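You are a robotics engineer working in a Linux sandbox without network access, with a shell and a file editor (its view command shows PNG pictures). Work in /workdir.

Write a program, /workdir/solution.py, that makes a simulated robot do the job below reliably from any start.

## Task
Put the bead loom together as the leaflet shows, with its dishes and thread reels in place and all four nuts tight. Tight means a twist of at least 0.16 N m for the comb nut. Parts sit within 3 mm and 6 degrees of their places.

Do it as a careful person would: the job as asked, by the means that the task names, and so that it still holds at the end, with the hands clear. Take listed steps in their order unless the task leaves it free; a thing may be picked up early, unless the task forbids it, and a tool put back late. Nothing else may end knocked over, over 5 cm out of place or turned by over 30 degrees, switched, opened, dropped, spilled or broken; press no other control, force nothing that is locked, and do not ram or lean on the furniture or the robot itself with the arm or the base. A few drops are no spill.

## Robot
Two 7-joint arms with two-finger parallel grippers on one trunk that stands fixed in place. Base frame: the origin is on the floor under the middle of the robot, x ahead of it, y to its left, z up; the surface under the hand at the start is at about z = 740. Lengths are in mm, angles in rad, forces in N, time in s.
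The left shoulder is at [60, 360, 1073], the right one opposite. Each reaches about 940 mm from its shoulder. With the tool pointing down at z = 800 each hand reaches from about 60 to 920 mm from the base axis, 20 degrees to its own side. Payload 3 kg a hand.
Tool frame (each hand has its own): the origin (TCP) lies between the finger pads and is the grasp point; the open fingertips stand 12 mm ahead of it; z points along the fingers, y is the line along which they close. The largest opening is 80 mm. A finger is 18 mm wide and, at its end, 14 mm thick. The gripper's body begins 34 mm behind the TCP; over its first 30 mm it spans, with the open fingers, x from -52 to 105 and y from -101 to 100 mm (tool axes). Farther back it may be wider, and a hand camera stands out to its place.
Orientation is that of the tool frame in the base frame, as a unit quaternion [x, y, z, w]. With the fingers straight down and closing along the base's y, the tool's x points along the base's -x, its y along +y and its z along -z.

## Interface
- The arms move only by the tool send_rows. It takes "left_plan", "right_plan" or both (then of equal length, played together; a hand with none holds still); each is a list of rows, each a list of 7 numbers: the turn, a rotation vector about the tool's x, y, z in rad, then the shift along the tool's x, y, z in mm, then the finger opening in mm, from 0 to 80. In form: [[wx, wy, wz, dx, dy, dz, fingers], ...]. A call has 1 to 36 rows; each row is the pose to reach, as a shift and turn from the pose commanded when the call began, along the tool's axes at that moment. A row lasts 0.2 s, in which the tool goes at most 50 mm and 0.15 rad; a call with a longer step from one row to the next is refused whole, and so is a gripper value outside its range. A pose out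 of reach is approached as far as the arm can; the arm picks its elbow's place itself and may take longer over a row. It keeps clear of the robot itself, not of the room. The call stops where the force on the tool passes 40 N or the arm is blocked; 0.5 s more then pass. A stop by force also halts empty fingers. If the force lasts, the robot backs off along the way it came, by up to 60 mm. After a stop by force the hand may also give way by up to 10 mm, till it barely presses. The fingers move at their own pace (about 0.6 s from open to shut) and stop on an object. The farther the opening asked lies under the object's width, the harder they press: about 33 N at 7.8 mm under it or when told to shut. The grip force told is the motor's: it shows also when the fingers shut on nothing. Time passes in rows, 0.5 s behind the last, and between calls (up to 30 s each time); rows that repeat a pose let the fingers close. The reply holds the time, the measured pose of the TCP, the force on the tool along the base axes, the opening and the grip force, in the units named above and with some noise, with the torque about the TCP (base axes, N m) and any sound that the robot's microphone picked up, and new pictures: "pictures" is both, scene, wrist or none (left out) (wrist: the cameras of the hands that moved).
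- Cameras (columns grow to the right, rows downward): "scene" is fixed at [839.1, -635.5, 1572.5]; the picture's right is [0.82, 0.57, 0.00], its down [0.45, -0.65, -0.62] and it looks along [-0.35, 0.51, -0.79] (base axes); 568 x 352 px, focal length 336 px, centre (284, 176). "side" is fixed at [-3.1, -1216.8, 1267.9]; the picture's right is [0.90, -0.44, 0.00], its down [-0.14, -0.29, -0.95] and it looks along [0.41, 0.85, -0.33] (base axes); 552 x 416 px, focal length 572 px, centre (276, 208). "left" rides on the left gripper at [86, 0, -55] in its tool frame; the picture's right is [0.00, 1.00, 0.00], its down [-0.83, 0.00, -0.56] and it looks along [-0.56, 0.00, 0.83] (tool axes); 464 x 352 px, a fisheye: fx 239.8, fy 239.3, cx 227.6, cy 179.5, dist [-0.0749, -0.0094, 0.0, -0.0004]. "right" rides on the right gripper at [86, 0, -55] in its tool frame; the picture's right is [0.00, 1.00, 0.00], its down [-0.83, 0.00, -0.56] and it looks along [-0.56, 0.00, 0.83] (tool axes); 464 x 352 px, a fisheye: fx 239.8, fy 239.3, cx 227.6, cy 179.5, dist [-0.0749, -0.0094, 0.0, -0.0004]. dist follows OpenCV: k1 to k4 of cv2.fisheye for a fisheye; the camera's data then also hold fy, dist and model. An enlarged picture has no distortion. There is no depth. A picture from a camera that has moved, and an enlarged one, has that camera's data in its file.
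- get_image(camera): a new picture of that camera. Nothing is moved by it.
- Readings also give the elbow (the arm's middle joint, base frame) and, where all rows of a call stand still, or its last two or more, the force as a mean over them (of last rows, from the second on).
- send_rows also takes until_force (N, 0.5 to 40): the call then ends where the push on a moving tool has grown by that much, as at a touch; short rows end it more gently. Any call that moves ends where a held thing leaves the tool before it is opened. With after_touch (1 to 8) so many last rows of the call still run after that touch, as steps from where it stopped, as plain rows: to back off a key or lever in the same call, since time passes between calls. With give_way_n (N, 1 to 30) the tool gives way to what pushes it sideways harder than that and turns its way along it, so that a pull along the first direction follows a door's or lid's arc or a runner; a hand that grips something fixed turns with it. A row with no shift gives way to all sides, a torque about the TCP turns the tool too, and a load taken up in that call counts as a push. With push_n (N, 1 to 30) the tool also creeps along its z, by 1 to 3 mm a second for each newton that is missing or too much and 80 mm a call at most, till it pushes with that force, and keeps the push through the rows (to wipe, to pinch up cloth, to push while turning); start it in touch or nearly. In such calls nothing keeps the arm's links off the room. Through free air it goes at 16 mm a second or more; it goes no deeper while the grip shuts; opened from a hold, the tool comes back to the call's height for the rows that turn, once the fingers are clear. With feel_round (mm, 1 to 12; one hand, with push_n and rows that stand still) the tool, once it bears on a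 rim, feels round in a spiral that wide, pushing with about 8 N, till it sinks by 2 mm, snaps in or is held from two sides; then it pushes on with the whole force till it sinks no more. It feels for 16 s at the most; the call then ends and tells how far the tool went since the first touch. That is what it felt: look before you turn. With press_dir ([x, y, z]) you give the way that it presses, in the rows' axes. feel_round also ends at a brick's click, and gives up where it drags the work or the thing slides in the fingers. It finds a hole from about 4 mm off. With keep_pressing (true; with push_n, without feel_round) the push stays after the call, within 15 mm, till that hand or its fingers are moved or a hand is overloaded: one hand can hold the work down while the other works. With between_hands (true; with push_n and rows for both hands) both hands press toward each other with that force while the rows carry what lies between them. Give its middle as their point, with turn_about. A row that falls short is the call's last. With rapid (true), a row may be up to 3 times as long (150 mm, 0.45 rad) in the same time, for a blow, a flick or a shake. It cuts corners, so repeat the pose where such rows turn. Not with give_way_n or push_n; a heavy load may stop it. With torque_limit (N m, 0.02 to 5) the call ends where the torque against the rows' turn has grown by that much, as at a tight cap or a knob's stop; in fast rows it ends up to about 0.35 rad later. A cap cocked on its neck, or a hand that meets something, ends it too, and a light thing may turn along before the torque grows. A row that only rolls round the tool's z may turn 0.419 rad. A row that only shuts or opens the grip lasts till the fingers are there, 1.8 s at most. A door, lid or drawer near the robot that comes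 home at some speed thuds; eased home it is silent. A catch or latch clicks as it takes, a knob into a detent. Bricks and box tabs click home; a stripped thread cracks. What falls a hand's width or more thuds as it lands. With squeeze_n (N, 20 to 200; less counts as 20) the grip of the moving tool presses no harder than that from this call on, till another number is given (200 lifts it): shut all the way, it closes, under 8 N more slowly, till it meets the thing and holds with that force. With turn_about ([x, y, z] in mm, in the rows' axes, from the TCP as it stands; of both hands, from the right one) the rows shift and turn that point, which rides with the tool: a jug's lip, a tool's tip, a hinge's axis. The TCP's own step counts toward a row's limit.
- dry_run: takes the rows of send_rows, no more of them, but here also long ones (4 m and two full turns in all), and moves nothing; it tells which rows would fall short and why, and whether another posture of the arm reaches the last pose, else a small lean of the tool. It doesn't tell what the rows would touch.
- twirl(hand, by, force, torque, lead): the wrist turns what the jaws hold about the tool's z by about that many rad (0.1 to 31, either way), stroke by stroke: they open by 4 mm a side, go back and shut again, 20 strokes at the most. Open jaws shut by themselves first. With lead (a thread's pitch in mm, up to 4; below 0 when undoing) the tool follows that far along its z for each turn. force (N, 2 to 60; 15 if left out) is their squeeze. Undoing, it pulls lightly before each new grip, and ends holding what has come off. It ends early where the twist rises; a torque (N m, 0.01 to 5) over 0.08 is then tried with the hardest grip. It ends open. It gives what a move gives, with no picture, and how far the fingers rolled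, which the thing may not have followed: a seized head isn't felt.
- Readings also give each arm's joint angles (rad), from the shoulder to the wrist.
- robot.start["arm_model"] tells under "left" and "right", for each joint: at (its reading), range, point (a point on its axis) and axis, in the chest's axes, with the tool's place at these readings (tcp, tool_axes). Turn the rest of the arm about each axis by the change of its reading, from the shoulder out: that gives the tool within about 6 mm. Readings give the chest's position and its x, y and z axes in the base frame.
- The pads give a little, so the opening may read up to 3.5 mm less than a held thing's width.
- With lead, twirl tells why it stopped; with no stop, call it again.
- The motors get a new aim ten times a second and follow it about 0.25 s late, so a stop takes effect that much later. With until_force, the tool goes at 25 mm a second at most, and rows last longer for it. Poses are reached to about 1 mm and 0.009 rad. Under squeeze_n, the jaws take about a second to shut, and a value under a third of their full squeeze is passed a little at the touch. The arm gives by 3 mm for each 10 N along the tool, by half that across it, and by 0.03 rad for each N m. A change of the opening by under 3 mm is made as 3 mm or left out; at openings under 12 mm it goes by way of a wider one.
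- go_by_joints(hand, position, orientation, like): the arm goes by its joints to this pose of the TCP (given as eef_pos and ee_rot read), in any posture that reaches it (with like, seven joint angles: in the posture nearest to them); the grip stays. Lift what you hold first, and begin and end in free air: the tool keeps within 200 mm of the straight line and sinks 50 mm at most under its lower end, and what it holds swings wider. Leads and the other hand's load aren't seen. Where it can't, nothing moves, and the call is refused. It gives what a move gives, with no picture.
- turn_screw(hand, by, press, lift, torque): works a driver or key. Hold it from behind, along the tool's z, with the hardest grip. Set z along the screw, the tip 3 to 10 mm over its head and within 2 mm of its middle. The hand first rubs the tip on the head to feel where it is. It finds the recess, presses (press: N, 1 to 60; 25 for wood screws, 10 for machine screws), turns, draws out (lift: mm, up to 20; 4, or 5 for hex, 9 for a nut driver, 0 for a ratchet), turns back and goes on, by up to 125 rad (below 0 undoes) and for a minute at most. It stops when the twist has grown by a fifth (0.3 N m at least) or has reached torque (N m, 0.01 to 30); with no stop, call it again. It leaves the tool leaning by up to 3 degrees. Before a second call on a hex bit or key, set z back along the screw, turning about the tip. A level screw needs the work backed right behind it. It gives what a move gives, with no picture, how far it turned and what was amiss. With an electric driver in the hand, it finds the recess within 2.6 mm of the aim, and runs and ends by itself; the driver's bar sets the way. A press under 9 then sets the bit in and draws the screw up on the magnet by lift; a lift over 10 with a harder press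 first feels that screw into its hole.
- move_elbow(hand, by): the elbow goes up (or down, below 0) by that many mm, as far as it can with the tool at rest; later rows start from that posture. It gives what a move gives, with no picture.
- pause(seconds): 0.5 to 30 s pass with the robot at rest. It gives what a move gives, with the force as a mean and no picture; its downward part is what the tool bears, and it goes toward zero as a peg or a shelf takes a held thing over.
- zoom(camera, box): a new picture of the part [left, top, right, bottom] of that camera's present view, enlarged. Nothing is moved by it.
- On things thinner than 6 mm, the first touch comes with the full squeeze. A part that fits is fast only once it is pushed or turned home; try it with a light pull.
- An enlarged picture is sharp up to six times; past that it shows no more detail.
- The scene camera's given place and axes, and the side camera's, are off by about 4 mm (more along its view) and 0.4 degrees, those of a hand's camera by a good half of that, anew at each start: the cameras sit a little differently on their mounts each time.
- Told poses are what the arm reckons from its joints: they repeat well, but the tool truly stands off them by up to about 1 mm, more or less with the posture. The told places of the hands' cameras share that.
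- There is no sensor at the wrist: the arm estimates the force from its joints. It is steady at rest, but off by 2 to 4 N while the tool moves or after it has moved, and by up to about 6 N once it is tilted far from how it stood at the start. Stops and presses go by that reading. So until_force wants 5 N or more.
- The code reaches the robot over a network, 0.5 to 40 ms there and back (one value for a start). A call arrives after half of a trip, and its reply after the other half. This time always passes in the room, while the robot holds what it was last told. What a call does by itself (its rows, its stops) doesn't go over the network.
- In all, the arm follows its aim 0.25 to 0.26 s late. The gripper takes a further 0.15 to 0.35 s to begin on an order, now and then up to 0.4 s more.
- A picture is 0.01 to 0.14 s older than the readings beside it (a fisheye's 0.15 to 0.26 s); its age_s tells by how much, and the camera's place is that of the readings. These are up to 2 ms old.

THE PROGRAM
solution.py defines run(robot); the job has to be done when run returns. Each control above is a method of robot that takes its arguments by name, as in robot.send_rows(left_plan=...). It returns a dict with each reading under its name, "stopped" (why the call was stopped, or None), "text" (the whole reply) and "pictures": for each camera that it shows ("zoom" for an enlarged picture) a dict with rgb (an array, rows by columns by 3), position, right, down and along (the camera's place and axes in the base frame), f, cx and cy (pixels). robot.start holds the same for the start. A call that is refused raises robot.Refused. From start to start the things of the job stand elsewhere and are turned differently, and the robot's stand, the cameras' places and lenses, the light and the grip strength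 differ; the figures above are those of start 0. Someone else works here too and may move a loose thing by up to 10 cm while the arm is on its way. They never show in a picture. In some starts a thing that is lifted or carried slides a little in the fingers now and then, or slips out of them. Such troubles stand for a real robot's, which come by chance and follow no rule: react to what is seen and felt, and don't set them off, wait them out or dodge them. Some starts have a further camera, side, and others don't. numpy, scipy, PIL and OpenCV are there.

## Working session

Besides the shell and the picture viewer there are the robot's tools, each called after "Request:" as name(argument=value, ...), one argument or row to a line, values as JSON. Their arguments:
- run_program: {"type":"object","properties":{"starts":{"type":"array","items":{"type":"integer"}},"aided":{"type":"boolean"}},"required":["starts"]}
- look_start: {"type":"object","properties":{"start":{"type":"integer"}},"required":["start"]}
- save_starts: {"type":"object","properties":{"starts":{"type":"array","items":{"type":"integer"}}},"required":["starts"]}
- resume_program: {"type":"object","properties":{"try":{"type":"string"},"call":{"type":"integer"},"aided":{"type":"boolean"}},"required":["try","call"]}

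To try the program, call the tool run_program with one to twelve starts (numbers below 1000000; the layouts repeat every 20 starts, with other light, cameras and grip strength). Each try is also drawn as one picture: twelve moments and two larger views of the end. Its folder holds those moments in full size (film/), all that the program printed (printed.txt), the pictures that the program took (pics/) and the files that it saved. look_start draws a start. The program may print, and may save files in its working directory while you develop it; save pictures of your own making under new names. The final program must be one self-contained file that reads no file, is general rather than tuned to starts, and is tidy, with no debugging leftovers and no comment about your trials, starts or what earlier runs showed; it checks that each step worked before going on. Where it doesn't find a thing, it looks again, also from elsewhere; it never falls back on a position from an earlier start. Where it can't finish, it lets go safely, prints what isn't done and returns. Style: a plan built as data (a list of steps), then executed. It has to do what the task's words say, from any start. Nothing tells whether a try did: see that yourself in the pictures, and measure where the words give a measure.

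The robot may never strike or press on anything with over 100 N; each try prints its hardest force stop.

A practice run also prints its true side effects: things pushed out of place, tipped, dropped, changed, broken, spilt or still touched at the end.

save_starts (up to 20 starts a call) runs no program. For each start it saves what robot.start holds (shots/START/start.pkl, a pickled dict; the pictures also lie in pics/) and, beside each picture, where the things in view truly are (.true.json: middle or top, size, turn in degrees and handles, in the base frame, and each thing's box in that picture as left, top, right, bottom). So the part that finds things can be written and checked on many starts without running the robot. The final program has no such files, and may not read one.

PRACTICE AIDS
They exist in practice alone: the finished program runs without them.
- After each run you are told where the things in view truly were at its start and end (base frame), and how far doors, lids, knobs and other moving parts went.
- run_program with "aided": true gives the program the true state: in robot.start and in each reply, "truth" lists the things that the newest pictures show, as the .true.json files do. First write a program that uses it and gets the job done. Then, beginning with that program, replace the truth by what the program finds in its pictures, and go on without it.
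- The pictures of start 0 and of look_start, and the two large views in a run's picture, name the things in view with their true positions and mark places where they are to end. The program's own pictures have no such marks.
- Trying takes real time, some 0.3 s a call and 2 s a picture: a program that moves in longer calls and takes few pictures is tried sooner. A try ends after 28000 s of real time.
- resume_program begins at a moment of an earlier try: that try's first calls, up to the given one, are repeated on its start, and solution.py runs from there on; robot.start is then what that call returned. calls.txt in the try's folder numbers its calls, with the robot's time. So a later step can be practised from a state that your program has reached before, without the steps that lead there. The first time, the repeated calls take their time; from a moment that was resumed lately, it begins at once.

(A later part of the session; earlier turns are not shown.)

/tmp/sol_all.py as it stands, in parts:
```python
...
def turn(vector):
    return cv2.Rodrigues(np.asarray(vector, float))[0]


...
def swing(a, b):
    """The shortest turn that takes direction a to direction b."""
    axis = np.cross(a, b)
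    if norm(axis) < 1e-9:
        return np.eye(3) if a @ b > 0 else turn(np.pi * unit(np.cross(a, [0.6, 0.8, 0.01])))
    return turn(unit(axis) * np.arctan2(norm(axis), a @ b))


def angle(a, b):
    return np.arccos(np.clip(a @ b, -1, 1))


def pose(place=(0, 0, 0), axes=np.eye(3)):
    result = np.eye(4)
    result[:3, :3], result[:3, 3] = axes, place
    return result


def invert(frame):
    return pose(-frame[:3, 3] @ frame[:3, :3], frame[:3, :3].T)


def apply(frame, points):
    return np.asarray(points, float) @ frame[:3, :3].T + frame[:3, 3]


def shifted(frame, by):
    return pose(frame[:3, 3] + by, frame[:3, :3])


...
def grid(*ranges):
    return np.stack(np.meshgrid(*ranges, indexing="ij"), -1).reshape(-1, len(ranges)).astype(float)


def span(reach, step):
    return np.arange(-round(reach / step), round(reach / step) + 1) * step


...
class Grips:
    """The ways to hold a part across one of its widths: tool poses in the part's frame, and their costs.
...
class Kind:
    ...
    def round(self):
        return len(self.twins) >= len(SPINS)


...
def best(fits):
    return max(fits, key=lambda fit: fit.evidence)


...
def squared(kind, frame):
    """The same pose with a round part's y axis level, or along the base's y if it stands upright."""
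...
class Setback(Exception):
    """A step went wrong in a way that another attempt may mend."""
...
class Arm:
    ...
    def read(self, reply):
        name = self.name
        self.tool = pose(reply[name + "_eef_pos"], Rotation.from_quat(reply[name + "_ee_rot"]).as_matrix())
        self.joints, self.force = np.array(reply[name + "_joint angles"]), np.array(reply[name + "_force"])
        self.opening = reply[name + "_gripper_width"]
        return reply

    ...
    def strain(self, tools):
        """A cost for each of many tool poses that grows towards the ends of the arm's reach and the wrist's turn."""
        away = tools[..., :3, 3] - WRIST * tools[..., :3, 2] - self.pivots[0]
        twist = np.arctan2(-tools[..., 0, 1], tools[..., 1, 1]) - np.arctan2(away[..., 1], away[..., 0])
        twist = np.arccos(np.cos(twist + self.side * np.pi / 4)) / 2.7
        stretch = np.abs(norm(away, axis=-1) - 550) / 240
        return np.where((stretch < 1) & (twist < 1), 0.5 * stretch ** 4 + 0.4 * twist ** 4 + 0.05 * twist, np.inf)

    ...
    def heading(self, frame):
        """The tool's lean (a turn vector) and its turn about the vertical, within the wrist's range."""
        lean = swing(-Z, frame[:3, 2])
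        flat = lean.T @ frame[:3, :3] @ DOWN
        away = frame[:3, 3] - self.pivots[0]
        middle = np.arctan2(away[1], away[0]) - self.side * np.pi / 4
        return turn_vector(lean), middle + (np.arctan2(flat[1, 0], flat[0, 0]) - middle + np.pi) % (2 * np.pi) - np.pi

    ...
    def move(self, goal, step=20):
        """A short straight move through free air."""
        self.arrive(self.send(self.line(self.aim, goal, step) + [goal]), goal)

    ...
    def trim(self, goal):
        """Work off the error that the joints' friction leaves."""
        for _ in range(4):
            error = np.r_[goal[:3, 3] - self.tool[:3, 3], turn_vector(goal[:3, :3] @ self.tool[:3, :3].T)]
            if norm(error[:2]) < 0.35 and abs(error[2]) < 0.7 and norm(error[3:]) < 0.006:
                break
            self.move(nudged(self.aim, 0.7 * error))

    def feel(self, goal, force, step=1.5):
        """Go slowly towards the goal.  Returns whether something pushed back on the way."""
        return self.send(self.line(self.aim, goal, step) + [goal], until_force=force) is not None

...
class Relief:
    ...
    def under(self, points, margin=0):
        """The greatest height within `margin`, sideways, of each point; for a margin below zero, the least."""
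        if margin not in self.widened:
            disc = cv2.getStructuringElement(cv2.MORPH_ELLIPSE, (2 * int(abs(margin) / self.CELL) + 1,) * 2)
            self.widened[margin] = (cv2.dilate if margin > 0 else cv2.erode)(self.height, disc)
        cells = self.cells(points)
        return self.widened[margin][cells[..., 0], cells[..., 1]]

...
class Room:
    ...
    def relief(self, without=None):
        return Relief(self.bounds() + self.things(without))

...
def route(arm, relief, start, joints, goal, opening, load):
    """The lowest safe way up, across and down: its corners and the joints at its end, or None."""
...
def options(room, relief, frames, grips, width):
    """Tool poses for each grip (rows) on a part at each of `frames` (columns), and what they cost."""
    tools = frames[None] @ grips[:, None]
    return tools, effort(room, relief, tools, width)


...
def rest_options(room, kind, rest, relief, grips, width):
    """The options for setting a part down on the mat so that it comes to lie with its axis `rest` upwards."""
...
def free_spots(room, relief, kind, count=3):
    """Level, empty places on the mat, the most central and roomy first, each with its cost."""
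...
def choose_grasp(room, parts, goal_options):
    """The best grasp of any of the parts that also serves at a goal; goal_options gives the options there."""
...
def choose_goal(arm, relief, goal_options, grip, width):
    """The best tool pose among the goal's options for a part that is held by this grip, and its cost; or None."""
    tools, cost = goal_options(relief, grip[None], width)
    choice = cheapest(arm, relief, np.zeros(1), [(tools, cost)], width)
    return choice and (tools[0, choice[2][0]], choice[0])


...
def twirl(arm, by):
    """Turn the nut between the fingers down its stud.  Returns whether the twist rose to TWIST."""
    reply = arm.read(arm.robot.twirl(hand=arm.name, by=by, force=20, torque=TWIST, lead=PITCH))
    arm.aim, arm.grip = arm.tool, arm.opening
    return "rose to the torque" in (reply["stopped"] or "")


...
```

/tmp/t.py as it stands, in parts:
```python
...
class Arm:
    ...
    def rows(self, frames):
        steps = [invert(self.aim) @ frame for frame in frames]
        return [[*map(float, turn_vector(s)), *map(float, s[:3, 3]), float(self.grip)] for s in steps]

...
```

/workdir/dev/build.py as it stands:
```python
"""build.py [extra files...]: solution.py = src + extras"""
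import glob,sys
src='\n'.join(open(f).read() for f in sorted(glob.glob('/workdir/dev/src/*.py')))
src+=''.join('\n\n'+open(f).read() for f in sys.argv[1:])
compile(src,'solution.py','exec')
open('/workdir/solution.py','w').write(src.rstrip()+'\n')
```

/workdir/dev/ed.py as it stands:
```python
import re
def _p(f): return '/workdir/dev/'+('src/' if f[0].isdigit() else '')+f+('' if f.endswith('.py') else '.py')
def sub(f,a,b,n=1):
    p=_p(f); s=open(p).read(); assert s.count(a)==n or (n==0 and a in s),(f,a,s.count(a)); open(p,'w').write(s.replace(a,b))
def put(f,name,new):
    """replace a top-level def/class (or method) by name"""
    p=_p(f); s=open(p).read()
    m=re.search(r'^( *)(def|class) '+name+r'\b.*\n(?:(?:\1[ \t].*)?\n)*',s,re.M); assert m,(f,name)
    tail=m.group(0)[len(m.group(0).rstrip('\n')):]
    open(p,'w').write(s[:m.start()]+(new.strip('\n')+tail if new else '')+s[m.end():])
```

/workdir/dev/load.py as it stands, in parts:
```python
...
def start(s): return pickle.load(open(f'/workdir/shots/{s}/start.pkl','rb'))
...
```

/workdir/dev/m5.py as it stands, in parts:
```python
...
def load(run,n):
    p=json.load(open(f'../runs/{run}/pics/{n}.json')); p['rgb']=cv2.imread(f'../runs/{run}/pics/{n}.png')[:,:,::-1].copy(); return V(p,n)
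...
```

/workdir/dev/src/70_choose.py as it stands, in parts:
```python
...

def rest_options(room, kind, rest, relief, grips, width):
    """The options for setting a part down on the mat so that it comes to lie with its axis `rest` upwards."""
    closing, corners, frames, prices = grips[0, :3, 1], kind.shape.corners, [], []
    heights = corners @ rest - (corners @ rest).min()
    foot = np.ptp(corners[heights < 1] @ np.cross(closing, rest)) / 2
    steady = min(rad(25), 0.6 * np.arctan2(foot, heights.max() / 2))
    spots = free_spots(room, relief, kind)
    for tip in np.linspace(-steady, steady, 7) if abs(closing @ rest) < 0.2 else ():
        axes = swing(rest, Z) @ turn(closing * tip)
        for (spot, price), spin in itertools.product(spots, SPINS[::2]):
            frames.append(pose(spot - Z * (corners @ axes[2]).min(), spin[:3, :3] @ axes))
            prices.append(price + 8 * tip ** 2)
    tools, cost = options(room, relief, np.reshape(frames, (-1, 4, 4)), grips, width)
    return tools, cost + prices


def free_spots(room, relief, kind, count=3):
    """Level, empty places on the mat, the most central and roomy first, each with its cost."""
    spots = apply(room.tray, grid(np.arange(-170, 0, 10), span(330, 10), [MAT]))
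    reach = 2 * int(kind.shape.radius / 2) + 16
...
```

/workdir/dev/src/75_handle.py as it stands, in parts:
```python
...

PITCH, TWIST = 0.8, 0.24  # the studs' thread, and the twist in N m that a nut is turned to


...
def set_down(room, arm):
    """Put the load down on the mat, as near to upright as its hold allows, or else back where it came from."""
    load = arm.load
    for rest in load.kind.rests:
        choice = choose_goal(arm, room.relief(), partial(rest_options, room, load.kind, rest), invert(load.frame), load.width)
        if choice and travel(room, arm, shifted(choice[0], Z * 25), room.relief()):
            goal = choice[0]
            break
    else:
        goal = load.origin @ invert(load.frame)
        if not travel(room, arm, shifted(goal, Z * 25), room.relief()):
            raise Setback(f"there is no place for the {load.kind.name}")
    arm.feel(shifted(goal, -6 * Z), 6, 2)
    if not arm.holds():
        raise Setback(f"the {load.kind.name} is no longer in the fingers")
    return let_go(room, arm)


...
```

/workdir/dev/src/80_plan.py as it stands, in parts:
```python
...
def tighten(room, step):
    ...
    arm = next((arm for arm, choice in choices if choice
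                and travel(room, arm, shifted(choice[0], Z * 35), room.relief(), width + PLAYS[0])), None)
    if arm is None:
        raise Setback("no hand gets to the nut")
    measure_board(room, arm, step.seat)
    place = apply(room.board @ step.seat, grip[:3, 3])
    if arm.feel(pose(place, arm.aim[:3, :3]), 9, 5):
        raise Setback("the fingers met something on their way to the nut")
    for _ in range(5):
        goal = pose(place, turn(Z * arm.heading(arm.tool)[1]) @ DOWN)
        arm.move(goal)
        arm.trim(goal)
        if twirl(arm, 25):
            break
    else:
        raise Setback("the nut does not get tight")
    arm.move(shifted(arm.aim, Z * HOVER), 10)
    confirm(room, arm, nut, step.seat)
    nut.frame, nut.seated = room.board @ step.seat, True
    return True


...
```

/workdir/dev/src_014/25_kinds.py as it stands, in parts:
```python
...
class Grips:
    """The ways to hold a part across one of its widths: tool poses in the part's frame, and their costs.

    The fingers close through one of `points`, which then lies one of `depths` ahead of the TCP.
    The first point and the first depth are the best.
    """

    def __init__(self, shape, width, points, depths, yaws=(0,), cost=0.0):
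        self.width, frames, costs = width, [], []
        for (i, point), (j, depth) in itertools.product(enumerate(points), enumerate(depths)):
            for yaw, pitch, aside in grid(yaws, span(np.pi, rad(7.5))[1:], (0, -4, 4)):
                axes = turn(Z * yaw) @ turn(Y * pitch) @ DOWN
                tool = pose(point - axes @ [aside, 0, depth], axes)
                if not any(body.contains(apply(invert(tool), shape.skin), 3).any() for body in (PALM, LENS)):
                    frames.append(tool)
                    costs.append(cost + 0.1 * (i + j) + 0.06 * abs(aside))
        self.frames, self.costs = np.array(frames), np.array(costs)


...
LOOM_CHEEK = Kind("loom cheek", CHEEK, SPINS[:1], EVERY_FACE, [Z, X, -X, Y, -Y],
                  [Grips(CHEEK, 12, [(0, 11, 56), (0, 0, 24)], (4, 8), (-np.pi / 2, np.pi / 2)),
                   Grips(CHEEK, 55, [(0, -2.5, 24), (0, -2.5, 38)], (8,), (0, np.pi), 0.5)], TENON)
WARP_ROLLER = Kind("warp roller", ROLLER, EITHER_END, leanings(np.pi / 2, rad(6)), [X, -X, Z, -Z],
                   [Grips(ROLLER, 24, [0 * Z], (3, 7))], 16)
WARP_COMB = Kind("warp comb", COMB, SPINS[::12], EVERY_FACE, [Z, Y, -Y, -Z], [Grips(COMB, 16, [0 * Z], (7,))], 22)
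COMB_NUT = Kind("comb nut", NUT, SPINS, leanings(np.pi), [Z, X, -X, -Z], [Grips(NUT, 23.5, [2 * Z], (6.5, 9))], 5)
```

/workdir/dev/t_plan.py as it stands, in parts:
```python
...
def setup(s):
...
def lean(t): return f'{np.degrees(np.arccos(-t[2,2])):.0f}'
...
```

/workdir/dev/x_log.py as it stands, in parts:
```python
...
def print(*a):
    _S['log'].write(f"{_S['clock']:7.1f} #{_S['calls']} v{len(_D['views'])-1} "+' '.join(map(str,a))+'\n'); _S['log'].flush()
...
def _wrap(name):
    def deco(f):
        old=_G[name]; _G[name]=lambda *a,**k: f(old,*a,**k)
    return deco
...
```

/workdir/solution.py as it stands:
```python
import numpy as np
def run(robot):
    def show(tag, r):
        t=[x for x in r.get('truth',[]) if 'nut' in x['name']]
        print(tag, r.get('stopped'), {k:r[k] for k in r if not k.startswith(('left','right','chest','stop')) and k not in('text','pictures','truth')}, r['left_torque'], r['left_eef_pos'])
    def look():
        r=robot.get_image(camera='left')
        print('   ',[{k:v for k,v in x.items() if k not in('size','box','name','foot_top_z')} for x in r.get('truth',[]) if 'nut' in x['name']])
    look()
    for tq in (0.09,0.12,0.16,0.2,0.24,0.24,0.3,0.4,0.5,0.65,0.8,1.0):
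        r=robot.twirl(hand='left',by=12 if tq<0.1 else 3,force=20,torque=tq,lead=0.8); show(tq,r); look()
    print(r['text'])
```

```bash
cd /workdir/dev; python - <<'E'
from ed import *
sub('75_handle','''PITCH, TWIST = 0.8, 0.24  # the studs' thread, and the twist in N m that a nut is turned to
''','''PITCH = 0.8  # of the studs' thread
TIGHT, FIRM = 0.18, 0.26  # N m: the twist that a nut has to show, and the most that it is given after that
''')
put('75_handle','twirl','''def twirl(arm, place, by, torque):
    """Centre the hand on `place` and turn the nut there down its stud.  Returns whether the twist rose to `torque`."""
    goal = pose(place, turn(Z * arm.heading(arm.tool)[1]) @ DOWN)
    arm.move(goal)
    arm.trim(goal)
    reply = arm.read(arm.robot.twirl(hand=arm.name, by=by, force=20, torque=torque, lead=PITCH))
    arm.aim, arm.grip = arm.tool, arm.opening
    return "rose to the torque" in (reply["stopped"] or "")
''')
sub('80_plan','''    for _ in range(5):
        goal = pose(place, turn(Z * arm.heading(arm.tool)[1]) @ DOWN)
        arm.move(goal)
        arm.trim(goal)
        if twirl(arm, 25):
            break
    else:
        raise Setback("the nut does not get tight")
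''','''    if not any(twirl(arm, place, 25, TIGHT) for _ in range(5)):
        raise Setback("the nut does not get tight")
    twirl(arm, place - Z, 1, FIRM)
''')
sub('25_kinds','''[Z, Y, -Y, -Z], [Grips(COMB, 16, [0 * Z], (7,))], 22)''','''[Z, X, -X, Y, -Y, -Z],
                 [Grips(COMB, 16, [0 * Z], (7, 10)),
                  Grips(COMB, 17.5, [2.75 * Z], (7, 10), across=Z, cost=0.3)], 22)''')
sub('25_kinds','''    The fingers close through one of `points`, which then lies one of `depths` ahead of the TCP.
    The first point and the first depth are the best.
''','''    The fingers close along the axis `across` through one of `points`, which then lies one of `depths`
    ahead of the TCP.  The first point and the first depth are the best.
''')
sub('25_kinds','''depths, yaws=(0,), cost=0.0):''','''depths, across=Y, either_way=False, cost=0.0):''')
sub('25_kinds','''            for yaw, pitch, aside in grid(yaws, span(np.pi, rad(7.5))[1:], (0, -4, 4)):
                axes = turn(Z * yaw) @ turn(Y * pitch) @ DOWN
''','''            for yaw, pitch, aside in grid((0, np.pi)[:1 + either_way], span(np.pi, rad(7.5))[1:], (0, -4, 4)):
                axes = swing(Y, across) @ turn(Z * yaw) @ turn(Y * pitch) @ DOWN
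''')
sub('25_kinds','''(4, 8), (-np.pi / 2, np.pi / 2)),''','''(4, 8), X, either_way=True),''')
sub('25_kinds','''(8,), (0, np.pi), 0.5)]''','''(8,), either_way=True, cost=0.5)]''')
sub('25_kinds','''(7, 10), across=Z, cost=0.3)]''','''(7, 10), Z, either_way=True, cost=0.3)]''')
E
cat > x_fast.py <<'E'
# development only: tighten one nut
_t=[s for s in PLAN if s.action is tighten]
_old_run=run
def run(robot):
    keep=_t[int(robot.start['left_eef_pos'][0])%4]
    PLAN[:]=[s for s in PLAN if s.action is not tighten or s is keep]
    _old_run(robot)
E
cat t_plan.py
```

```text
"""offline: plan every layout from truth"""
from load import *; from sol import *
import time
from multiprocessing import Pool
L=pickle.load(open('dev/leaf.pkl','rb'))
class R: pass
def setup(s):
    r=R(); r.start=start(s); room=Room(r); room.board=room.tray=T=pose((*centre(s),740))
    room.leaflet=on_table(L[s]) if s in L else T@pose((125,0,0))
    room.parts=[Part(k,T@p) for k,p in RACKED]; reels=[YELLOW_REEL,GREEN_REEL]
    for t in sorted(truth(s),key=lambda t:-t['centre'][1]):
        n=t['name'].split()[-1]
        if n not in('dish','reel','nut'): continue
        k={'dish':BEAD_DISH,'nut':COMB_NUT}.get(n) or reels.pop(0)
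        p=apply(invert(T),t['centre']); tilt=rad(t['tilt'] or 0)
        d=min([(abs(p[0]+200),np.pi),(abs(p[0]-80),0),(abs(p[1]-370),np.pi/2),(abs(p[1]+370),-np.pi/2)])[1]
        room.parts.append(Part(k,squared(k,pose(t['centre'],turn(Z*d)@turn(Y*tilt)))))
    F=[f for f in pickle.load(open('dev/fits.pkl','rb')) if f[0]==s]
    if F: room.parts=room.parts[:8]+[Part({k.name:k for k in (BEAD_DISH,YELLOW_REEL,GREEN_REEL,COMB_NUT)}[n],f) for _,n,f in F]
    for a in room.arms:
        home=pose((500,360*a.side,1220),DOWN); j=a.joints
        for f in a.line(a.aim,home,50): j=a.follow(j,f) if a.follow(j,f) is not None else j
        a.joints,a.aim=j,home
    return room
def lean(t): return f'{np.degrees(np.arccos(-t[2,2])):.0f}'
def one(s):
    room=setup(s); out=[]; t0=time.time()
    for st in PLAN:
        if st.action is free_nuts:
            def pick_up_(room,parts,seat=None):
                for r in parts[0].kind.rests:
                    g=partial(rest_options,room,parts[0].kind,r); G=choose_grasp(room,parts,g)
                    if G: break
                tool,c=choose_goal(G.arm,room.relief(G.part),g,G.grip,G.width); f=tool@invert(G.grip)
                out.append(f"MOVE{apply(invert(room.tray),G.part.frame[:3,3]).round()}{G.cost:.1f}")
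                ax=swing(f[:3,:3]@r,Z)@f[:3,:3]; G.part.frame=squared(st.kind,pose((*f[:2,3],752-(st.kind.shape.corners@ax[2]).min()),ax))
                raise Setback
            sol.pick_up=pick_up_
            for _ in range(4):
                try: free_nuts(room,st); break
                except Setback: pass
        if st.action is not fit_part: continue
        txt=''
        for att in range(4):
            parts=[p for p in room.parts if p.kind is st.kind and not p.seated]
            goals=[partial(seat_options,room,st.kind,st.seat)]+[partial(rest_options,room,st.kind,r) for r in st.kind.rests]
            for gi,g in enumerate(goals):
                G=choose_grasp(room,parts,g)
                if G: break
            if not G: txt+='FAIL'+str(apply(invert(room.tray),parts[0].frame[:3,3]).round()); G=R(); G.part=parts[0]; break
            tool,c=choose_goal(G.arm,room.relief(G.part),g,G.grip,G.width)
            txt+=f"{G.arm.name[0]}{G.cost:.1f}({lean(G.part.frame@G.twin@G.grip)},{lean(tool)})"
            if gi==0: break
            f=tool@invert(G.grip); r=st.kind.rests[gi-1]; txt+=f'~{gi}[{np.degrees(angle(f[:3,:3]@r,Z)):.0f}]'
            ax=swing(f[:3,:3]@r,Z)@f[:3,:3]
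            G.part.frame=squared(st.kind,pose((*f[:2,3],752-(st.kind.shape.corners@ax[2]).min()),ax))
        G.part.frame,G.part.seated=room.tray@st.seat,True
        out.append(st.kind.name.split()[-1][:2]+':'+txt)
    return f'{s} {time.time()-t0:.0f}s '+' '.join(out)
if __name__=='__main__':
    with Pool(2) as p:
        for r in p.imap(one,[int(a) for a in sys.argv[1:]]): print(r,flush=True)
```

```bash
cd /workdir/dev; cat > t_rest.py <<'E'
from t_plan import *
def chain(room,st,part):
    txt=''
    for att in range(4):
        goals=[partial(seat_options,room,st.kind,st.seat)]+[partial(rest_options,room,st.kind,r) for r in st.kind.rests]
        for gi,g in enumerate(goals):
            G=choose_grasp(room,[part],g)
            if G: break
        if not G: return txt+'FAIL'
        tool,c=choose_goal(G.arm,room.relief(G.part),g,G.grip,G.width)
        txt+=f"{G.arm.name[0]}{G.cost:.1f}({lean(G.part.frame@G.twin@G.grip)},{lean(tool)})"
        if gi==0: return txt
        f=tool@invert(G.grip); r=st.kind.rests[gi-1]; txt+=f'~{gi}[{np.degrees(angle(f[:3,:3]@r,Z)):.0f}]'
        ax=swing(f[:3,:3]@r,Z)@f[:3,:3]
        G.part.frame=squared(st.kind,pose((*f[:2,3],752-(st.kind.shape.corners@ax[2]).min()),ax))
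    return txt+'LOOP'
def one(a):
    s,title,up=a; rng=np.random.default_rng(s*7+len(title)); room=setup(s); t0=time.time()
    for st in PLAN:
        if st.action is fit_part:
            part=next(p for p in room.parts if p.kind is st.kind and not p.seated)
            if st.title==title: break
            part.frame,part.seated=room.tray@st.seat,True
    rel=room.relief(part); ax=turn(Z*rng.uniform(0,7))@swing({'X':X,'-X':-X,'Y':Y,'-Y':-Y,'Z':Z,'-Z':-Z}[up],Z)
    for _ in range(999):
        p=apply(room.tray,(rng.uniform(-190,0),rng.uniform(-340,340),12)); f=pose(p-Z*(st.kind.shape.corners@ax[2]).min(),ax)
        if rel.under(apply(f,st.kind.shape.skin),2).max()<753: break
    part.frame=squared(st.kind,f)
    return f'{s} {title} {up} at {apply(invert(room.tray),p)[:2].round()} '+chain(room,st,part)+f' {time.time()-t0:.0f}s'
if __name__=='__main__':
    J=[(s,t,u) for t,U in(('right comb',['Y','-Z','X']),('near right cheek',['X','-X','Y','-Y']),('left roller',['X','Z'])) for u in U for s in(0,3,7)]
    with Pool(2) as p:
        for r in p.imap(one,J): print(r,flush=True)
E
time OMP_NUM_THREADS=1 python t_rest.py
```

```text
0 right comb Y at [-162.    9.] FAIL 7s
3 right comb Y at [-177.  117.] FAIL 7s
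7 right comb Y at [ -33. -260.] FAIL 7s
0 right comb -Z at [-162.    9.] FAIL 6s
3 right comb -Z at [-177.  117.] FAIL 7s
7 right comb -Z at [-160. -336.] FAIL 7s
0 right comb X at [-151.  223.] l2.3(52,37) 0s
3 right comb X at [-177.  117.] r2.1(52,37) 0s
7 right comb X at [ -33. -260.] r3.3(45,45) 0s
0 near right cheek X at [-159.  -71.] FAIL 11s
3 near right cheek X at [-104.  327.] FAIL 11s
7 near right cheek X at [-92. -85.] FAIL 10s
0 near right cheek -X at [-124.   83.] FAIL 11s
3 near right cheek -X at [ -64. -293.] FAIL 11s
7 near right cheek -X at [-188. -126.] FAIL 11s
0 near right cheek Y at [-124.   83.] FAIL 11s
3 near right cheek Y at [ -64. -293.] l2.1(52,37) 0s
7 near right cheek Y at [-92. -85.] FAIL 11s
0 near right cheek -Y at [ -58. -235.] FAIL 11s
3 near right cheek -Y at [-104.  327.] FAIL 11s
7 near right cheek -Y at [-92. -85.] FAIL 10s
0 left roller X at [-165.  305.] l1.5(0,0) 0s
3 left roller X at [-129.  127.] r2.0(15,15) 0s
7 left roller X at [-185. -303.] l1.7(15,15) 0s
0 left roller Z at [-95.  69.] FAIL 5s
3 left roller Z at [-81. -84.] FAIL 5s
7 left roller Z at [-185. -303.] FAIL 6s
real	1m31.543s
user	2m52.526s
sys	0m2.359s
```

```bash
cd /workdir/dev; cat > t_dbg.py <<'E'
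from t_rest import *
import t_rest
def chain(room,st,part):
    kind=part.kind; relief=room.relief(part)
    for grips in kind.grips:
        tools,cost=options(room,relief,part.frame@kind.twins,grips.frames,grips.width); rows=np.isfinite(cost).any(1)
        print(' width',grips.width,len(grips.frames),'pickable',rows.sum(),sorted({lean(t) for t in tools[np.isfinite(cost)]}))
        if not rows.any(): continue
        for name,g in [('seat',partial(seat_options,room,kind,st.seat))]+[(r,partial(rest_options,room,kind,r)) for r in kind.rests]:
            t,c=g(relief,grips.frames[rows],grips.width); print('    ',name,c.shape,np.isfinite(c).any(1).sum(),[np.isfinite(c+a.strain(t)).any(1).sum() for a in room.arms])
    print(free_spots(room,relief,kind)); return ''
t_rest.chain=chain
for a in [(0,'near right cheek','X'),(0,'right comb','Y'),(0,'left roller','Z')]: print(one(a))
E
OMP_NUM_THREADS=1 python t_dbg.py
```

```text
 width 12 537 pickable 0 []
 width 55 356 pickable 20 ['0', '7', '8']
     seat (20, 1) 0 [np.int64(0), np.int64(0)]
     [0. 0. 1.] (20, 0) 0 [np.int64(0), np.int64(0)]
     [1. 0. 0.] (20, 0) 0 [np.int64(0), np.int64(0)]
     [-1. -0. -0.] (20, 0) 0 [np.int64(0), np.int64(0)]
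     [0. 1. 0.] (20, 0) 0 [np.int64(0), np.int64(0)]
     [-0. -1. -0.] (20, 0) 0 [np.int64(0), np.int64(0)]
[]
0 near right cheek X at [-159.  -71.]  2s
 width 16 168 pickable 0 []
 width 17.5 314 pickable 154 ['0', '15', '23', '30', '37', '38', '45', '8']
     seat (154, 2) 0 [np.int64(0), np.int64(0)]
     [0. 0. 1.] (154, 0) 0 [np.int64(0), np.int64(0)]
     [1. 0. 0.] (154, 0) 0 [np.int64(0), np.int64(0)]
     [-1. -0. -0.] (154, 0) 0 [np.int64(0), np.int64(0)]
     [0. 1. 0.] (154, 0) 0 [np.int64(0), np.int64(0)]
     [-0. -1. -0.] (154, 0) 0 [np.int64(0), np.int64(0)]
     [-0. -0. -1.] (154, 0) 0 [np.int64(0), np.int64(0)]
[]
0 right comb Y at [-162.    9.]  1s
 width 24 158 pickable 40 ['30', '37', '38', '45', '52', '53']
     seat (40, 48) 0 [np.int64(0), np.int64(0)]
     [1. 0. 0.] (40, 0) 0 [np.int64(0), np.int64(0)]
     [-1. -0. -0.] (40, 0) 0 [np.int64(0), np.int64(0)]
     [0. 0. 1.] (40, 0) 0 [np.int64(0), np.int64(0)]
     [-0. -0. -1.] (40, 0) 0 [np.int64(0), np.int64(0)]
[]
0 left roller Z at [-95.  69.]  1s
```

```bash
cd /workdir/dev; python - <<'E'
from ed import *
put('70_choose','rest_options','''def rest_options(room, kind, rest, relief, grips, width):
    """The options for setting a part down on the mat so that it comes to lie with its axis `rest` upwards."""
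    closing, corners, frames, prices = grips[0, :3, 1], kind.shape.corners, [], []
    heights = corners @ rest - (corners @ rest).min()
    foot = np.ptp(corners[heights < 1] @ np.cross(closing, rest)) / 2
    steady = min(rad(25), 0.6 * np.arctan2(foot, heights.max() / 2))
    spots = free_spots(room, relief)
    for tip in np.linspace(-steady, steady, 7 if steady > 0.1 else 3) if abs(closing @ rest) < 0.2 else ():
        axes = swing(rest, Z) @ turn(closing * tip)
        low, high = (corners @ axes.T).min(0), (corners @ axes.T).max(0)
        standing = pose(-np.r_[(low + high)[:2] / 2, low[2]], axes)
        for (spot, price), spin in itertools.product(spots, SPINS[::2]):
            frames.append(pose(spot) @ spin @ standing)
            prices.append(price + 8 * tip ** 2)
    frames = np.reshape(frames, (-1, 4, 4))
    free = relief.gap(frames, kind.shape.skin, 12) > -2
    tools, cost = options(room, relief, frames[free], grips, width)
    return tools, cost + np.array(prices)[free]
''')
put('70_choose','free_spots','''def free_spots(room, relief, count=3):
    """Level, empty places on the mat, the most central and roomy first, each with its cost."""
    spots = apply(room.tray, grid(np.arange(-170, 0, 10), span(330, 10), [MAT]))
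    cost = norm(spots - apply(room.tray, (-135, 0, MAT)), axis=1) / 400
    cost += sum(0.2 * (relief.under(spots, reach) > spots[:, 2] + 3) for reach in (40, 50, 64))
    cost[relief.under(spots, 30) - relief.under(spots, -30) > 3] = np.inf
    chosen = []
    while len(chosen) < count and np.isfinite(cost.min()):
        chosen.append((spots[cost.argmin()], cost.min()))
        cost[norm(spots - chosen[-1][0], axis=1) < 60] = np.inf
    return chosen
''')
sub('25_kinds','''(8,), either_way=True, cost=0.5)]''','''(8, 11), either_way=True, cost=0.5)]''')
E
time OMP_NUM_THREADS=1 python t_rest.py
```

```text
0 right comb Y at [-162.    9.] l2.0(45,40)~2[5]l2.1(53,37) 2s
3 right comb Y at [-177.  117.] r2.2(45,40)~2[5]r2.0(53,37) 2s
7 right comb Y at [ -33. -260.] r0.9(0,0)~4[0]l0.3(0,0)~4[0]l0.3(0,0)~4[0]l0.3(0,0)~4[0]LOOP 26s
0 right comb -Z at [-162.    9.] r2.1(30,56)~2[4]l2.4(45,45) 2s
3 right comb -Z at [-177.  117.] r2.3(30,56)~2[4]r2.4(45,45) 2s
7 right comb -Z at [-160. -336.] l2.5(30,56)~2[4]r2.0(53,37) 2s
0 right comb X at [-151.  223.] l2.3(52,37) 0s
3 right comb X at [-177.  117.] r2.1(52,37) 0s
7 right comb X at [ -33. -260.] r3.3(45,45) 0s
0 near right cheek X at [-159.  -71.] l3.2(37,49)~1[4]r0.6(nan,0) 2s
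3 near right cheek X at [-104.  327.] l3.0(30,56)~1[4]r0.5(0,0) 2s
7 near right cheek X at [-92. -85.] l3.6(37,49)~1[4]r0.6(nan,0) 2s
0 near right cheek -X at [-124.   83.] l2.6(45,41)~1[4]r0.4(0,0) 2s
3 near right cheek -X at [ -64. -293.] r2.8(30,56)~1[4]r0.4(0,0) 2s
7 near right cheek -X at [-188. -126.] l3.0(37,49)~1[4]r0.4(nan,0) 2s
0 near right cheek Y at [-124.   83.] r1.4(45,39)~1[6]r0.6(0,0) 4s
3 near right cheek Y at [ -64. -293.] l2.1(52,37) 0s
7 near right cheek Y at [-92. -85.] r3.0(30,54)~1[6]r0.4(0,0) 2s
0 near right cheek -Y at [ -58. -235.] r2.4(37,43)~1[10]r0.3(0,0) 2s
3 near right cheek -Y at [-104.  327.] l2.1(30,54)~1[6]r0.7(0,0) 2s
7 near right cheek -Y at [-92. -85.] l1.8(30,54)~1[6]r0.4(0,0) 2s
0 left roller X at [-165.  305.] l1.5(0,0) 0s
3 left roller X at [-129.  127.] r2.0(15,15) 0s
7 left roller X at [-185. -303.] l1.7(15,15) 0s
0 left roller Z at [-95.  69.] r1.5(45,37)~1[8]l0.9(0,0) 2s
3 left roller Z at [-81. -84.] l1.5(45,37)~1[8]r1.0(0,0) 2s
7 left roller Z at [-185. -303.] l1.9(53,29)~1[8]r0.9(0,0) 3s/workdir/dev/t_plan.py:25: RuntimeWarning: invalid value encountered in arccos
  def lean(t): return f'{np.degrees(np.arccos(-t[2,2])):.0f}'

real	0m36.896s
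user	1m1.044s
sys	0m7.179s
```

```bash
cd /workdir/dev; python - <<'E'
from ed import *
sub('70_choose','''            prices.append(price + 8 * tip ** 2)
''','''            prices.append(price + 8 * tip ** 2 + 0.6 * abs(frames[-1][1, :3] @ closing) * (not kind.round))
''')
sub('70_choose','''    """The options for setting a part down on the mat so that it comes to lie with its axis `rest` upwards."""
''','''    """The options for setting a part down on the mat so that it comes to lie with its axis `rest` upwards.

    A long part is best laid along the mat, which leaves the hand room to lean when it takes the part again.
    """
''')
sub('75_handle','''    arm.feel(shifted(goal, -6 * Z), 6, 2)
''','''    room.failed.append((goal, 0.4))
    arm.feel(shifted(goal, -6 * Z), 6, 2)
''')
E
sed -i 's/np.arccos(-t\[2,2\])):.0f}/np.arccos(min(1,-t[2,2]))):.0f}/' t_plan.py
sed -i 's/for s in(0,3,7)\]/for s in(7,9,14,16,19)]/' t_rest.py
time OMP_NUM_THREADS=1 python t_rest.py | grep -E "LOOP|FAIL|~.*~"
cat > x_drop.py <<'E'
# development only: let parts fall on their first carry
_rng=np.random.default_rng(); _dropped=set()
_send=Arm.send
def _send2(self,frames,grips=None,**o):
    step=_S.get('step')
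    if self.load and step.action is fit_part and step.title not in _dropped and not o and len(frames)>3:
        lift=len(frames)<7
        if not lift or _rng.random()<0.2:
            _dropped.add(step.title)
            if _rng.random()<(0.6 if self.load.kind in(LOOM_CHEEK,WARP_ROLLER,WARP_COMB) else 0.15):
                k=1+int(len(frames)*(_rng.random() if lift else 0.8*_rng.random()**1.5))
                _send(self,frames[:k]); self.grip=min(80.,self.load.width+14); _send(self,[self.aim]); self.grip=0.; _send(self,[self.aim])
                print('  DROP',self.load.kind.name,'at',apply(invert(_S['room'].tray),(self.tool@self.load.frame)[:3,3])); return 'left the tool'
    return _send(self,frames,grips,**o)
Arm.send=_send2
@_wrap('carry_out')
def _(old,room,step):
    _S['step']=step; return old(room,step)
_old_run2=run
def run(robot):
    PLAN[:]=[s for s in PLAN if s.action is not tighten]
    _old_run2(robot)
E
cd ..; python dev/build.py dev/x_log.py dev/x_drop.py; cp -r dev/src dev/src_016
```

```text
7 right comb Y at [ -33. -260.] r0.9(0,0)~4[0]l0.3(0,0)~4[0]l0.3(0,0)~4[0]l0.3(0,0)~4[0]LOOP 26s
19 right comb Y at [-168.  -34.] l2.2(37,47)~2[5]r2.2(45,28)~1[17]r0.6(0,0) 3s
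7 right comb -Z at [-160. -336.] l2.7(30,56)~2[4]l1.0(37,34)~2[4]r2.8(45,45) 4s
9 right comb -Z at [-184.  241.] l2.4(30,56)~2[4]l1.0(37,34)~2[4]r2.9(45,45) 4s
14 right comb -Z at [ -70. -260.] r2.2(0,0)~6[0]l2.3(30,56)~2[4]l1.0(37,34)~2[4]r2.9(45,45) 7s
19 right comb -Z at [-168.  -34.] l2.3(30,56)~2[4]l1.0(37,34)~2[4]r2.8(45,45) 4s
16 near right cheek X at [-100.  -45.] FAIL 0s
9 near right cheek -X at [-166.  -15.] r0.7(0,0)~3[0]l0.7(0,0)~3[0]l0.7(0,0)~3[0]l0.7(0,0)~3[0]LOOP 29s
16 near right cheek -X at [-100.  -45.] FAIL 0s
19 near right cheek -X at [-152.   -7.] r0.7(0,0)~3[0]r0.7(0,0)~3[0]r0.7(0,0)~3[0]r0.7(0,0)~3[0]LOOP 29s
real	1m19.023s
user	2m11.794s
sys	0m18.601s
```

```bash
cd /workdir/dev; cat > t_dbg.py <<'E'
from t_rest import *
import t_rest
old=t_rest.chain
def chain(room,st,part):
    print(old(room,st,part)); print(apply(invert(room.tray),part.frame[:3,3]),part.frame[:3,:3].T.round(1).tolist(),room.tray[:3,3],[(p.kind.name,apply(invert(room.tray),p.frame[:3,3])[:2].round().tolist()) for p in room.parts if not p.seated])
    kind=part.kind; relief=room.relief(part)
    for grips in kind.grips:
        tools,cost=options(room,relief,part.frame@kind.twins,grips.frames,grips.width); rows=np.isfinite(cost).any(1)
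        print(' width',grips.width,len(grips.frames),'pickable',rows.sum(),sorted({lean(t) for t in tools[np.isfinite(cost)]}),[sorted({lean(t) for t in tools[np.isfinite(cost+a.strain(tools))]}) for a in room.arms])
        if not rows.any(): continue
        for name,g in [('seat',partial(seat_options,room,kind,st.seat))]+[(r,partial(rest_options,room,kind,r)) for r in kind.rests[:3]]:
            t,c=g(relief,grips.frames[rows],grips.width); print('    ',name,c.shape,np.isfinite(c).any(1).sum(),[int((np.isfinite(c+a.strain(t)).any(1)&np.isfinite((cost+a.strain(tools))[rows]).any(1)).sum()) for a in room.arms])
    print([(apply(invert(room.tray),s)[:2],round(c,2)) for s,c in free_spots(room,relief)]); return ''
t_rest.chain=chain
if __name__=='__main__':
  with Pool(2) as p: p.map(one,[(7,'right comb','Y'),(9,'near right cheek','-X')])
E
OMP_NUM_THREADS=1 python t_dbg.py
```

```text
r0.7(0,0)~3[0]l0.7(0,0)~3[0]l0.7(0,0)~3[0]l0.7(0,0)~3[0]LOOP
[-142.5  -36.    18. ] [[0.0, 0.0, -1.0], [-1.0, 0.0, 0.0], [0.0, 1.0, 0.0]] [595. -65. 740.] [('loom cheek', [-142.0, -36.0]), ('warp roller', [-120.0, -255.0]), ('warp roller', [-120.0, 255.0]), ('warp comb', [-120.0, -195.0]), ('warp comb', [-120.0, 195.0]), ('comb nut', [-103.0, 380.0]), ('comb nut', [-210.0, 191.0]), ('comb nut', [-225.0, -49.0]), ('comb nut', [-17.0, -269.0])]
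 width 12 537 pickable 0 [] [[], []]
 width 55 773 pickable 80 ['0', '15', '7', '8'] [['0', '15', '7', '8'], ['0', '15', '7', '8']]
     seat (80, 1) 0 [0, 0]
     [0. 0. 1.] (80, 108) 0 [0, 0]
     [1. 0. 0.] (80, 252) 0 [0, 0]
     [-1. -0. -0.] (80, 252) 80 [40, 40]
[(array([-140.,    0.]), np.float64(0.01)), (array([-140.,  -60.]), np.float64(0.15)), (array([-140.,   60.]), np.float64(0.15))]
r0.9(0,0)~4[0]l0.3(0,0)~4[0]l0.3(0,0)~4[0]l0.3(0,0)~4[0]LOOP
[-137.25    0.     20.  ] [[-0.0, -1.0, 0.0], [0.0, -0.0, 1.0], [-1.0, 0.0, 0.0]] [545. -65. 740.] [('warp comb', [-137.0, 0.0]), ('comb nut', [106.0, 251.0]), ('comb nut', [-90.0, 116.0]), ('comb nut', [103.0, -295.0]), ('comb nut', [-232.0, -365.0])]
 width 16 168 pickable 0 [] [[], []]
 width 17.5 314 pickable 112 ['0', '15', '23', '8'] [['0', '15', '23', '8'], ['0', '15', '23', '8']]
     seat (112, 2) 0 [0, 0]
     [0. 0. 1.] (112, 0) 0 [0, 0]
     [1. 0. 0.] (112, 108) 0 [0, 0]
     [-1. -0. -0.] (112, 108) 0 [0, 0]
[(array([-140.,    0.]), np.float64(0.01)), (array([-140.,  -60.]), np.float64(0.15)), (array([-150.,   60.]), np.float64(0.15))]
```

```bash
cd /workdir/dev; python - <<'E'
from ed import *
sub('70_choose','''            prices.append(price + 8 * tip ** 2 + 0.6 * abs(frames[-1][1, :3] @ closing) * (not kind.round))
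''','''            prices.append(price + 8 * tip ** 2)
''')
sub('70_choose','''    """The options for setting a part down on the mat so that it comes to lie with its axis `rest` upwards.

    A long part is best laid along the mat, which leaves the hand room to lean when it takes the part again.
    """
''','''    """The options for setting a part down on the mat so that it comes to lie with its axis `rest` upwards."""
''')
E
OMP_NUM_THREADS=1 python t_dbg.py
```

```text
r0.7(0,0)~3[0]l0.7(0,0)~3[0]l0.7(0,0)~3[0]l0.7(0,0)~3[0]LOOP
[-142.5  -36.    18. ] [[0.0, 0.0, -1.0], [-1.0, 0.0, 0.0], [0.0, 1.0, 0.0]] [595. -65. 740.] [('loom cheek', [-142.0, -36.0]), ('warp roller', [-120.0, -255.0]), ('warp roller', [-120.0, 255.0]), ('warp comb', [-120.0, -195.0]), ('warp comb', [-120.0, 195.0]), ('comb nut', [-103.0, 380.0]), ('comb nut', [-210.0, 191.0]), ('comb nut', [-225.0, -49.0]), ('comb nut', [-17.0, -269.0])]
 width 12 537 pickable 0 [] [[], []]
 width 55 773 pickable 80 ['0', '15', '7', '8'] [['0', '15', '7', '8'], ['0', '15', '7', '8']]
     seat (80, 1) 0 [0, 0]
     [0. 0. 1.] (80, 108) 0 [0, 0]
     [1. 0. 0.] (80, 252) 0 [0, 0]
     [-1. -0. -0.] (80, 252) 80 [40, 40]
[(array([-140.,    0.]), np.float64(0.01)), (array([-140.,  -60.]), np.float64(0.15)), (array([-140.,   60.]), np.float64(0.15))]
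r0.9(0,0)~4[0]l0.3(0,0)~4[0]l0.3(0,0)~4[0]l0.3(0,0)~4[0]LOOP
[-137.25    0.     20.  ] [[-0.0, -1.0, 0.0], [0.0, -0.0, 1.0], [-1.0, 0.0, 0.0]] [545. -65. 740.] [('warp comb', [-137.0, 0.0]), ('comb nut', [106.0, 251.0]), ('comb nut', [-90.0, 116.0]), ('comb nut', [103.0, -295.0]), ('comb nut', [-232.0, -365.0])]
 width 16 168 pickable 0 [] [[], []]
 width 17.5 314 pickable 112 ['0', '15', '23', '8'] [['0', '15', '23', '8'], ['0', '15', '23', '8']]
     seat (112, 2) 0 [0, 0]
     [0. 0. 1.] (112, 0) 0 [0, 0]
     [1. 0. 0.] (112, 108) 0 [0, 0]
     [-1. -0. -0.] (112, 108) 0 [0, 0]
[(array([-140.,    0.]), np.float64(0.01)), (array([-140.,  -60.]), np.float64(0.15)), (array([-150.,   60.]), np.float64(0.15))]
```

```bash
cd /workdir/dev; python - <<'E'
from ed import *
sub('70_choose','''            prices.append(price + 8 * tip ** 2)
''','''            prices.append(price + 8 * tip ** 2 + 0.6 * abs(frames[-1][0, :3] @ closing) * (not kind.round))
''')
sub('70_choose','''    """The options for setting a part down on the mat so that it comes to lie with its axis `rest` upwards."""
''','''    """The options for setting a part down on the mat so that it comes to lie with its axis `rest` upwards.

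    A flat part is best laid so that the hand can lean towards the robot when it takes the part again.
    """
''')
E
time OMP_NUM_THREADS=1 python t_rest.py | grep -E "LOOP|FAIL|~.*~"
```

```text
7 right comb Y at [ -33. -260.] r1.0(0,0)~4[0]r2.5(30,55)~2[5]l1.9(53,37) 9smultiprocessing.pool.RemoteTraceback: 
"""
Traceback (most recent call last):
  File "/workdir/dev/t_rest.py", line 29, in one
    return f'{s} {title} {up} at {apply(invert(room.tray),p)[:2].round()} '+chain(room,st,part)+f' {time.time()-t0:.0f}s'
                                                                            ~~~~~^^^^^^^^^^^^^^
  File "/workdir/dev/t_rest.py", line 10, in chain
    tool,c=choose_goal(G.arm,room.relief(G.part),g,G.grip,G.width)
    ^^^^^^
TypeError: cannot unpack non-iterable NoneType object
"""

The above exception was the direct cause of the following exception:

Traceback (most recent call last):
  File "/workdir/dev/t_rest.py", line 33, in <module>
    for r in p.imap(one,J): print(r,flush=True)
             ~~~~~~^^^^^^^
TypeError: cannot unpack non-iterable NoneType object

real	0m11.859s
user	0m20.896s
sys	0m1.435s
```

```bash
cd /workdir/dev; python - <<'E'
from ed import *
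sub('t_rest.py','''        tool,c=choose_goal(G.arm,room.relief(G.part),g,G.grip,G.width)
''','''        A=G.arm; keep=A.aim,A.joints; pick=G.part.frame@G.twin@G.grip; A.joints=route(A,room.relief(G.part),A.aim,A.joints,pick,G.width+12,None)[1]; A.aim=pick
        tool,c=choose_goal(G.arm,room.relief(G.part),g,G.grip,G.width); A.aim,A.joints=keep
''')
E
time OMP_NUM_THREADS=1 python t_rest.py | grep -E "LOOP|FAIL|~.*~"
```

```text
7 right comb Y at [ -33. -260.] r1.0(0,0)~4[0]r2.5(30,55)~2[5]l1.9(53,37) 10s
19 right comb Y at [-168.  -34.] l2.3(30,55)~2[5]r1.0(37,34)~2[4]r2.9(45,45) 6s
9 right comb -Z at [-184.  241.] r2.6(30,56)~2[4]l2.1(38,36)~1[17]r0.5(0,0) 4s
14 right comb -Z at [ -70. -260.] r2.2(0,0)~6[0]r1.8(45,41)~3[4]l2.8(45,45) 6s
16 near right cheek X at [-100.  -45.] FAIL 0s
9 near right cheek -X at [-166.  -15.] r0.8(0,0)~3[0]r0.8(0,0)~3[0]r0.8(0,0)~3[0]r0.8(0,0)~3[0]LOOP 32s
16 near right cheek -X at [-100.  -45.] FAIL 0s
19 near right cheek -X at [-152.   -7.] r0.8(0,0)~3[0]r3.1(45,41)~1[4]r0.4(0,0) 10s
real	1m5.315s
user	1m51.974s
sys	0m12.273s
```

```bash
cd /workdir/dev; python - <<'E'
from ed import *
sub('t_dbg.py',"[(7,'right comb','Y'),(9,'near right cheek','-X')]","[(19,'right comb','Y'),(9,'near right cheek','-X')]")
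sub('t_dbg.py',"print(old(room,st,part)); print","""
    if st.kind is WARP_COMB: part.frame=pose(apply(room.tray,(-140,0,66)),np.array([-Z,Y,X]).T)
    else: print(old(room,st,part))
    print""")
E
OMP_NUM_THREADS=1 python t_dbg.py
```

```text
r0.8(0,0)~3[0]r0.8(0,0)~3[0]r0.8(0,0)~3[0]r0.8(0,0)~3[0]LOOP
[-176.     2.5   18. ] [[0.0, 0.0, -1.0], [0.0, 1.0, 0.0], [1.0, 0.0, 0.0]] [595. -65. 740.] [('loom cheek', [-176.0, 2.0]), ('warp roller', [-120.0, -255.0]), ('warp roller', [-120.0, 255.0]), ('warp comb', [-120.0, -195.0]), ('warp comb', [-120.0, 195.0]), ('comb nut', [-103.0, 380.0]), ('comb nut', [-210.0, 191.0]), ('comb nut', [-225.0, -49.0]), ('comb nut', [-17.0, -269.0])]
 width 12 537 pickable 0 [] [[], []]
 width 55 773 pickable 97 ['0', '15', '22', '23', '30', '38', '45', '53', '7', '8'] [['0', '15', '22', '23', '30', '38', '45', '53', '7', '8'], ['0', '15', '22', '23', '30', '38', '45', '53', '7', '8']]
     seat (97, 1) 0 [0, 0]
     [0. 0. 1.] (97, 108) 0 [0, 0]
     [1. 0. 0.] (97, 252) 0 [0, 0]
     [-1. -0. -0.] (97, 252) 97 [97, 97]
[(array([-140.,    0.]), np.float64(0.01)), (array([-140.,  -60.]), np.float64(0.15)), (array([-140.,   60.]), np.float64(0.15))]
[-140.    0.   66.] [[-0.0, -0.0, -1.0], [0.0, 1.0, 0.0], [1.0, 0.0, 0.0]] [545.  35. 740.] [('warp comb', [-140.0, 0.0]), ('comb nut', [-223.0, 240.0]), ('comb nut', [-236.0, 175.0]), ('comb nut', [134.0, -289.0]), ('comb nut', [-123.0, -354.0])]
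 width 16 168 pickable 40 ['30', '37', '38', '45', '52'] [['30', '37', '38', '45', '52'], ['30', '37', '38', '45', '52']]
     seat (40, 2) 1 [1, 1]
     [0. 0. 1.] (40, 252) 10 [10, 10]
     [1. 0. 0.] (40, 108) 17 [17, 17]
     [-1. -0. -0.] (40, 108) 23 [23, 23]
 width 17.5 314 pickable 38 ['37', '38', '45'] [['37', '38', '45'], ['37', '38', '45']]
     seat (38, 2) 0 [0, 0]
     [0. 0. 1.] (38, 0) 0 [0, 0]
     [1. 0. 0.] (38, 108) 19 [8, 11]
     [-1. -0. -0.] (38, 108) 19 [7, 12]
[(array([-140.,    0.]), np.float64(0.01)), (array([-140.,  -60.]), np.float64(0.15)), (array([-140.,   60.]), np.float64(0.15))]
```

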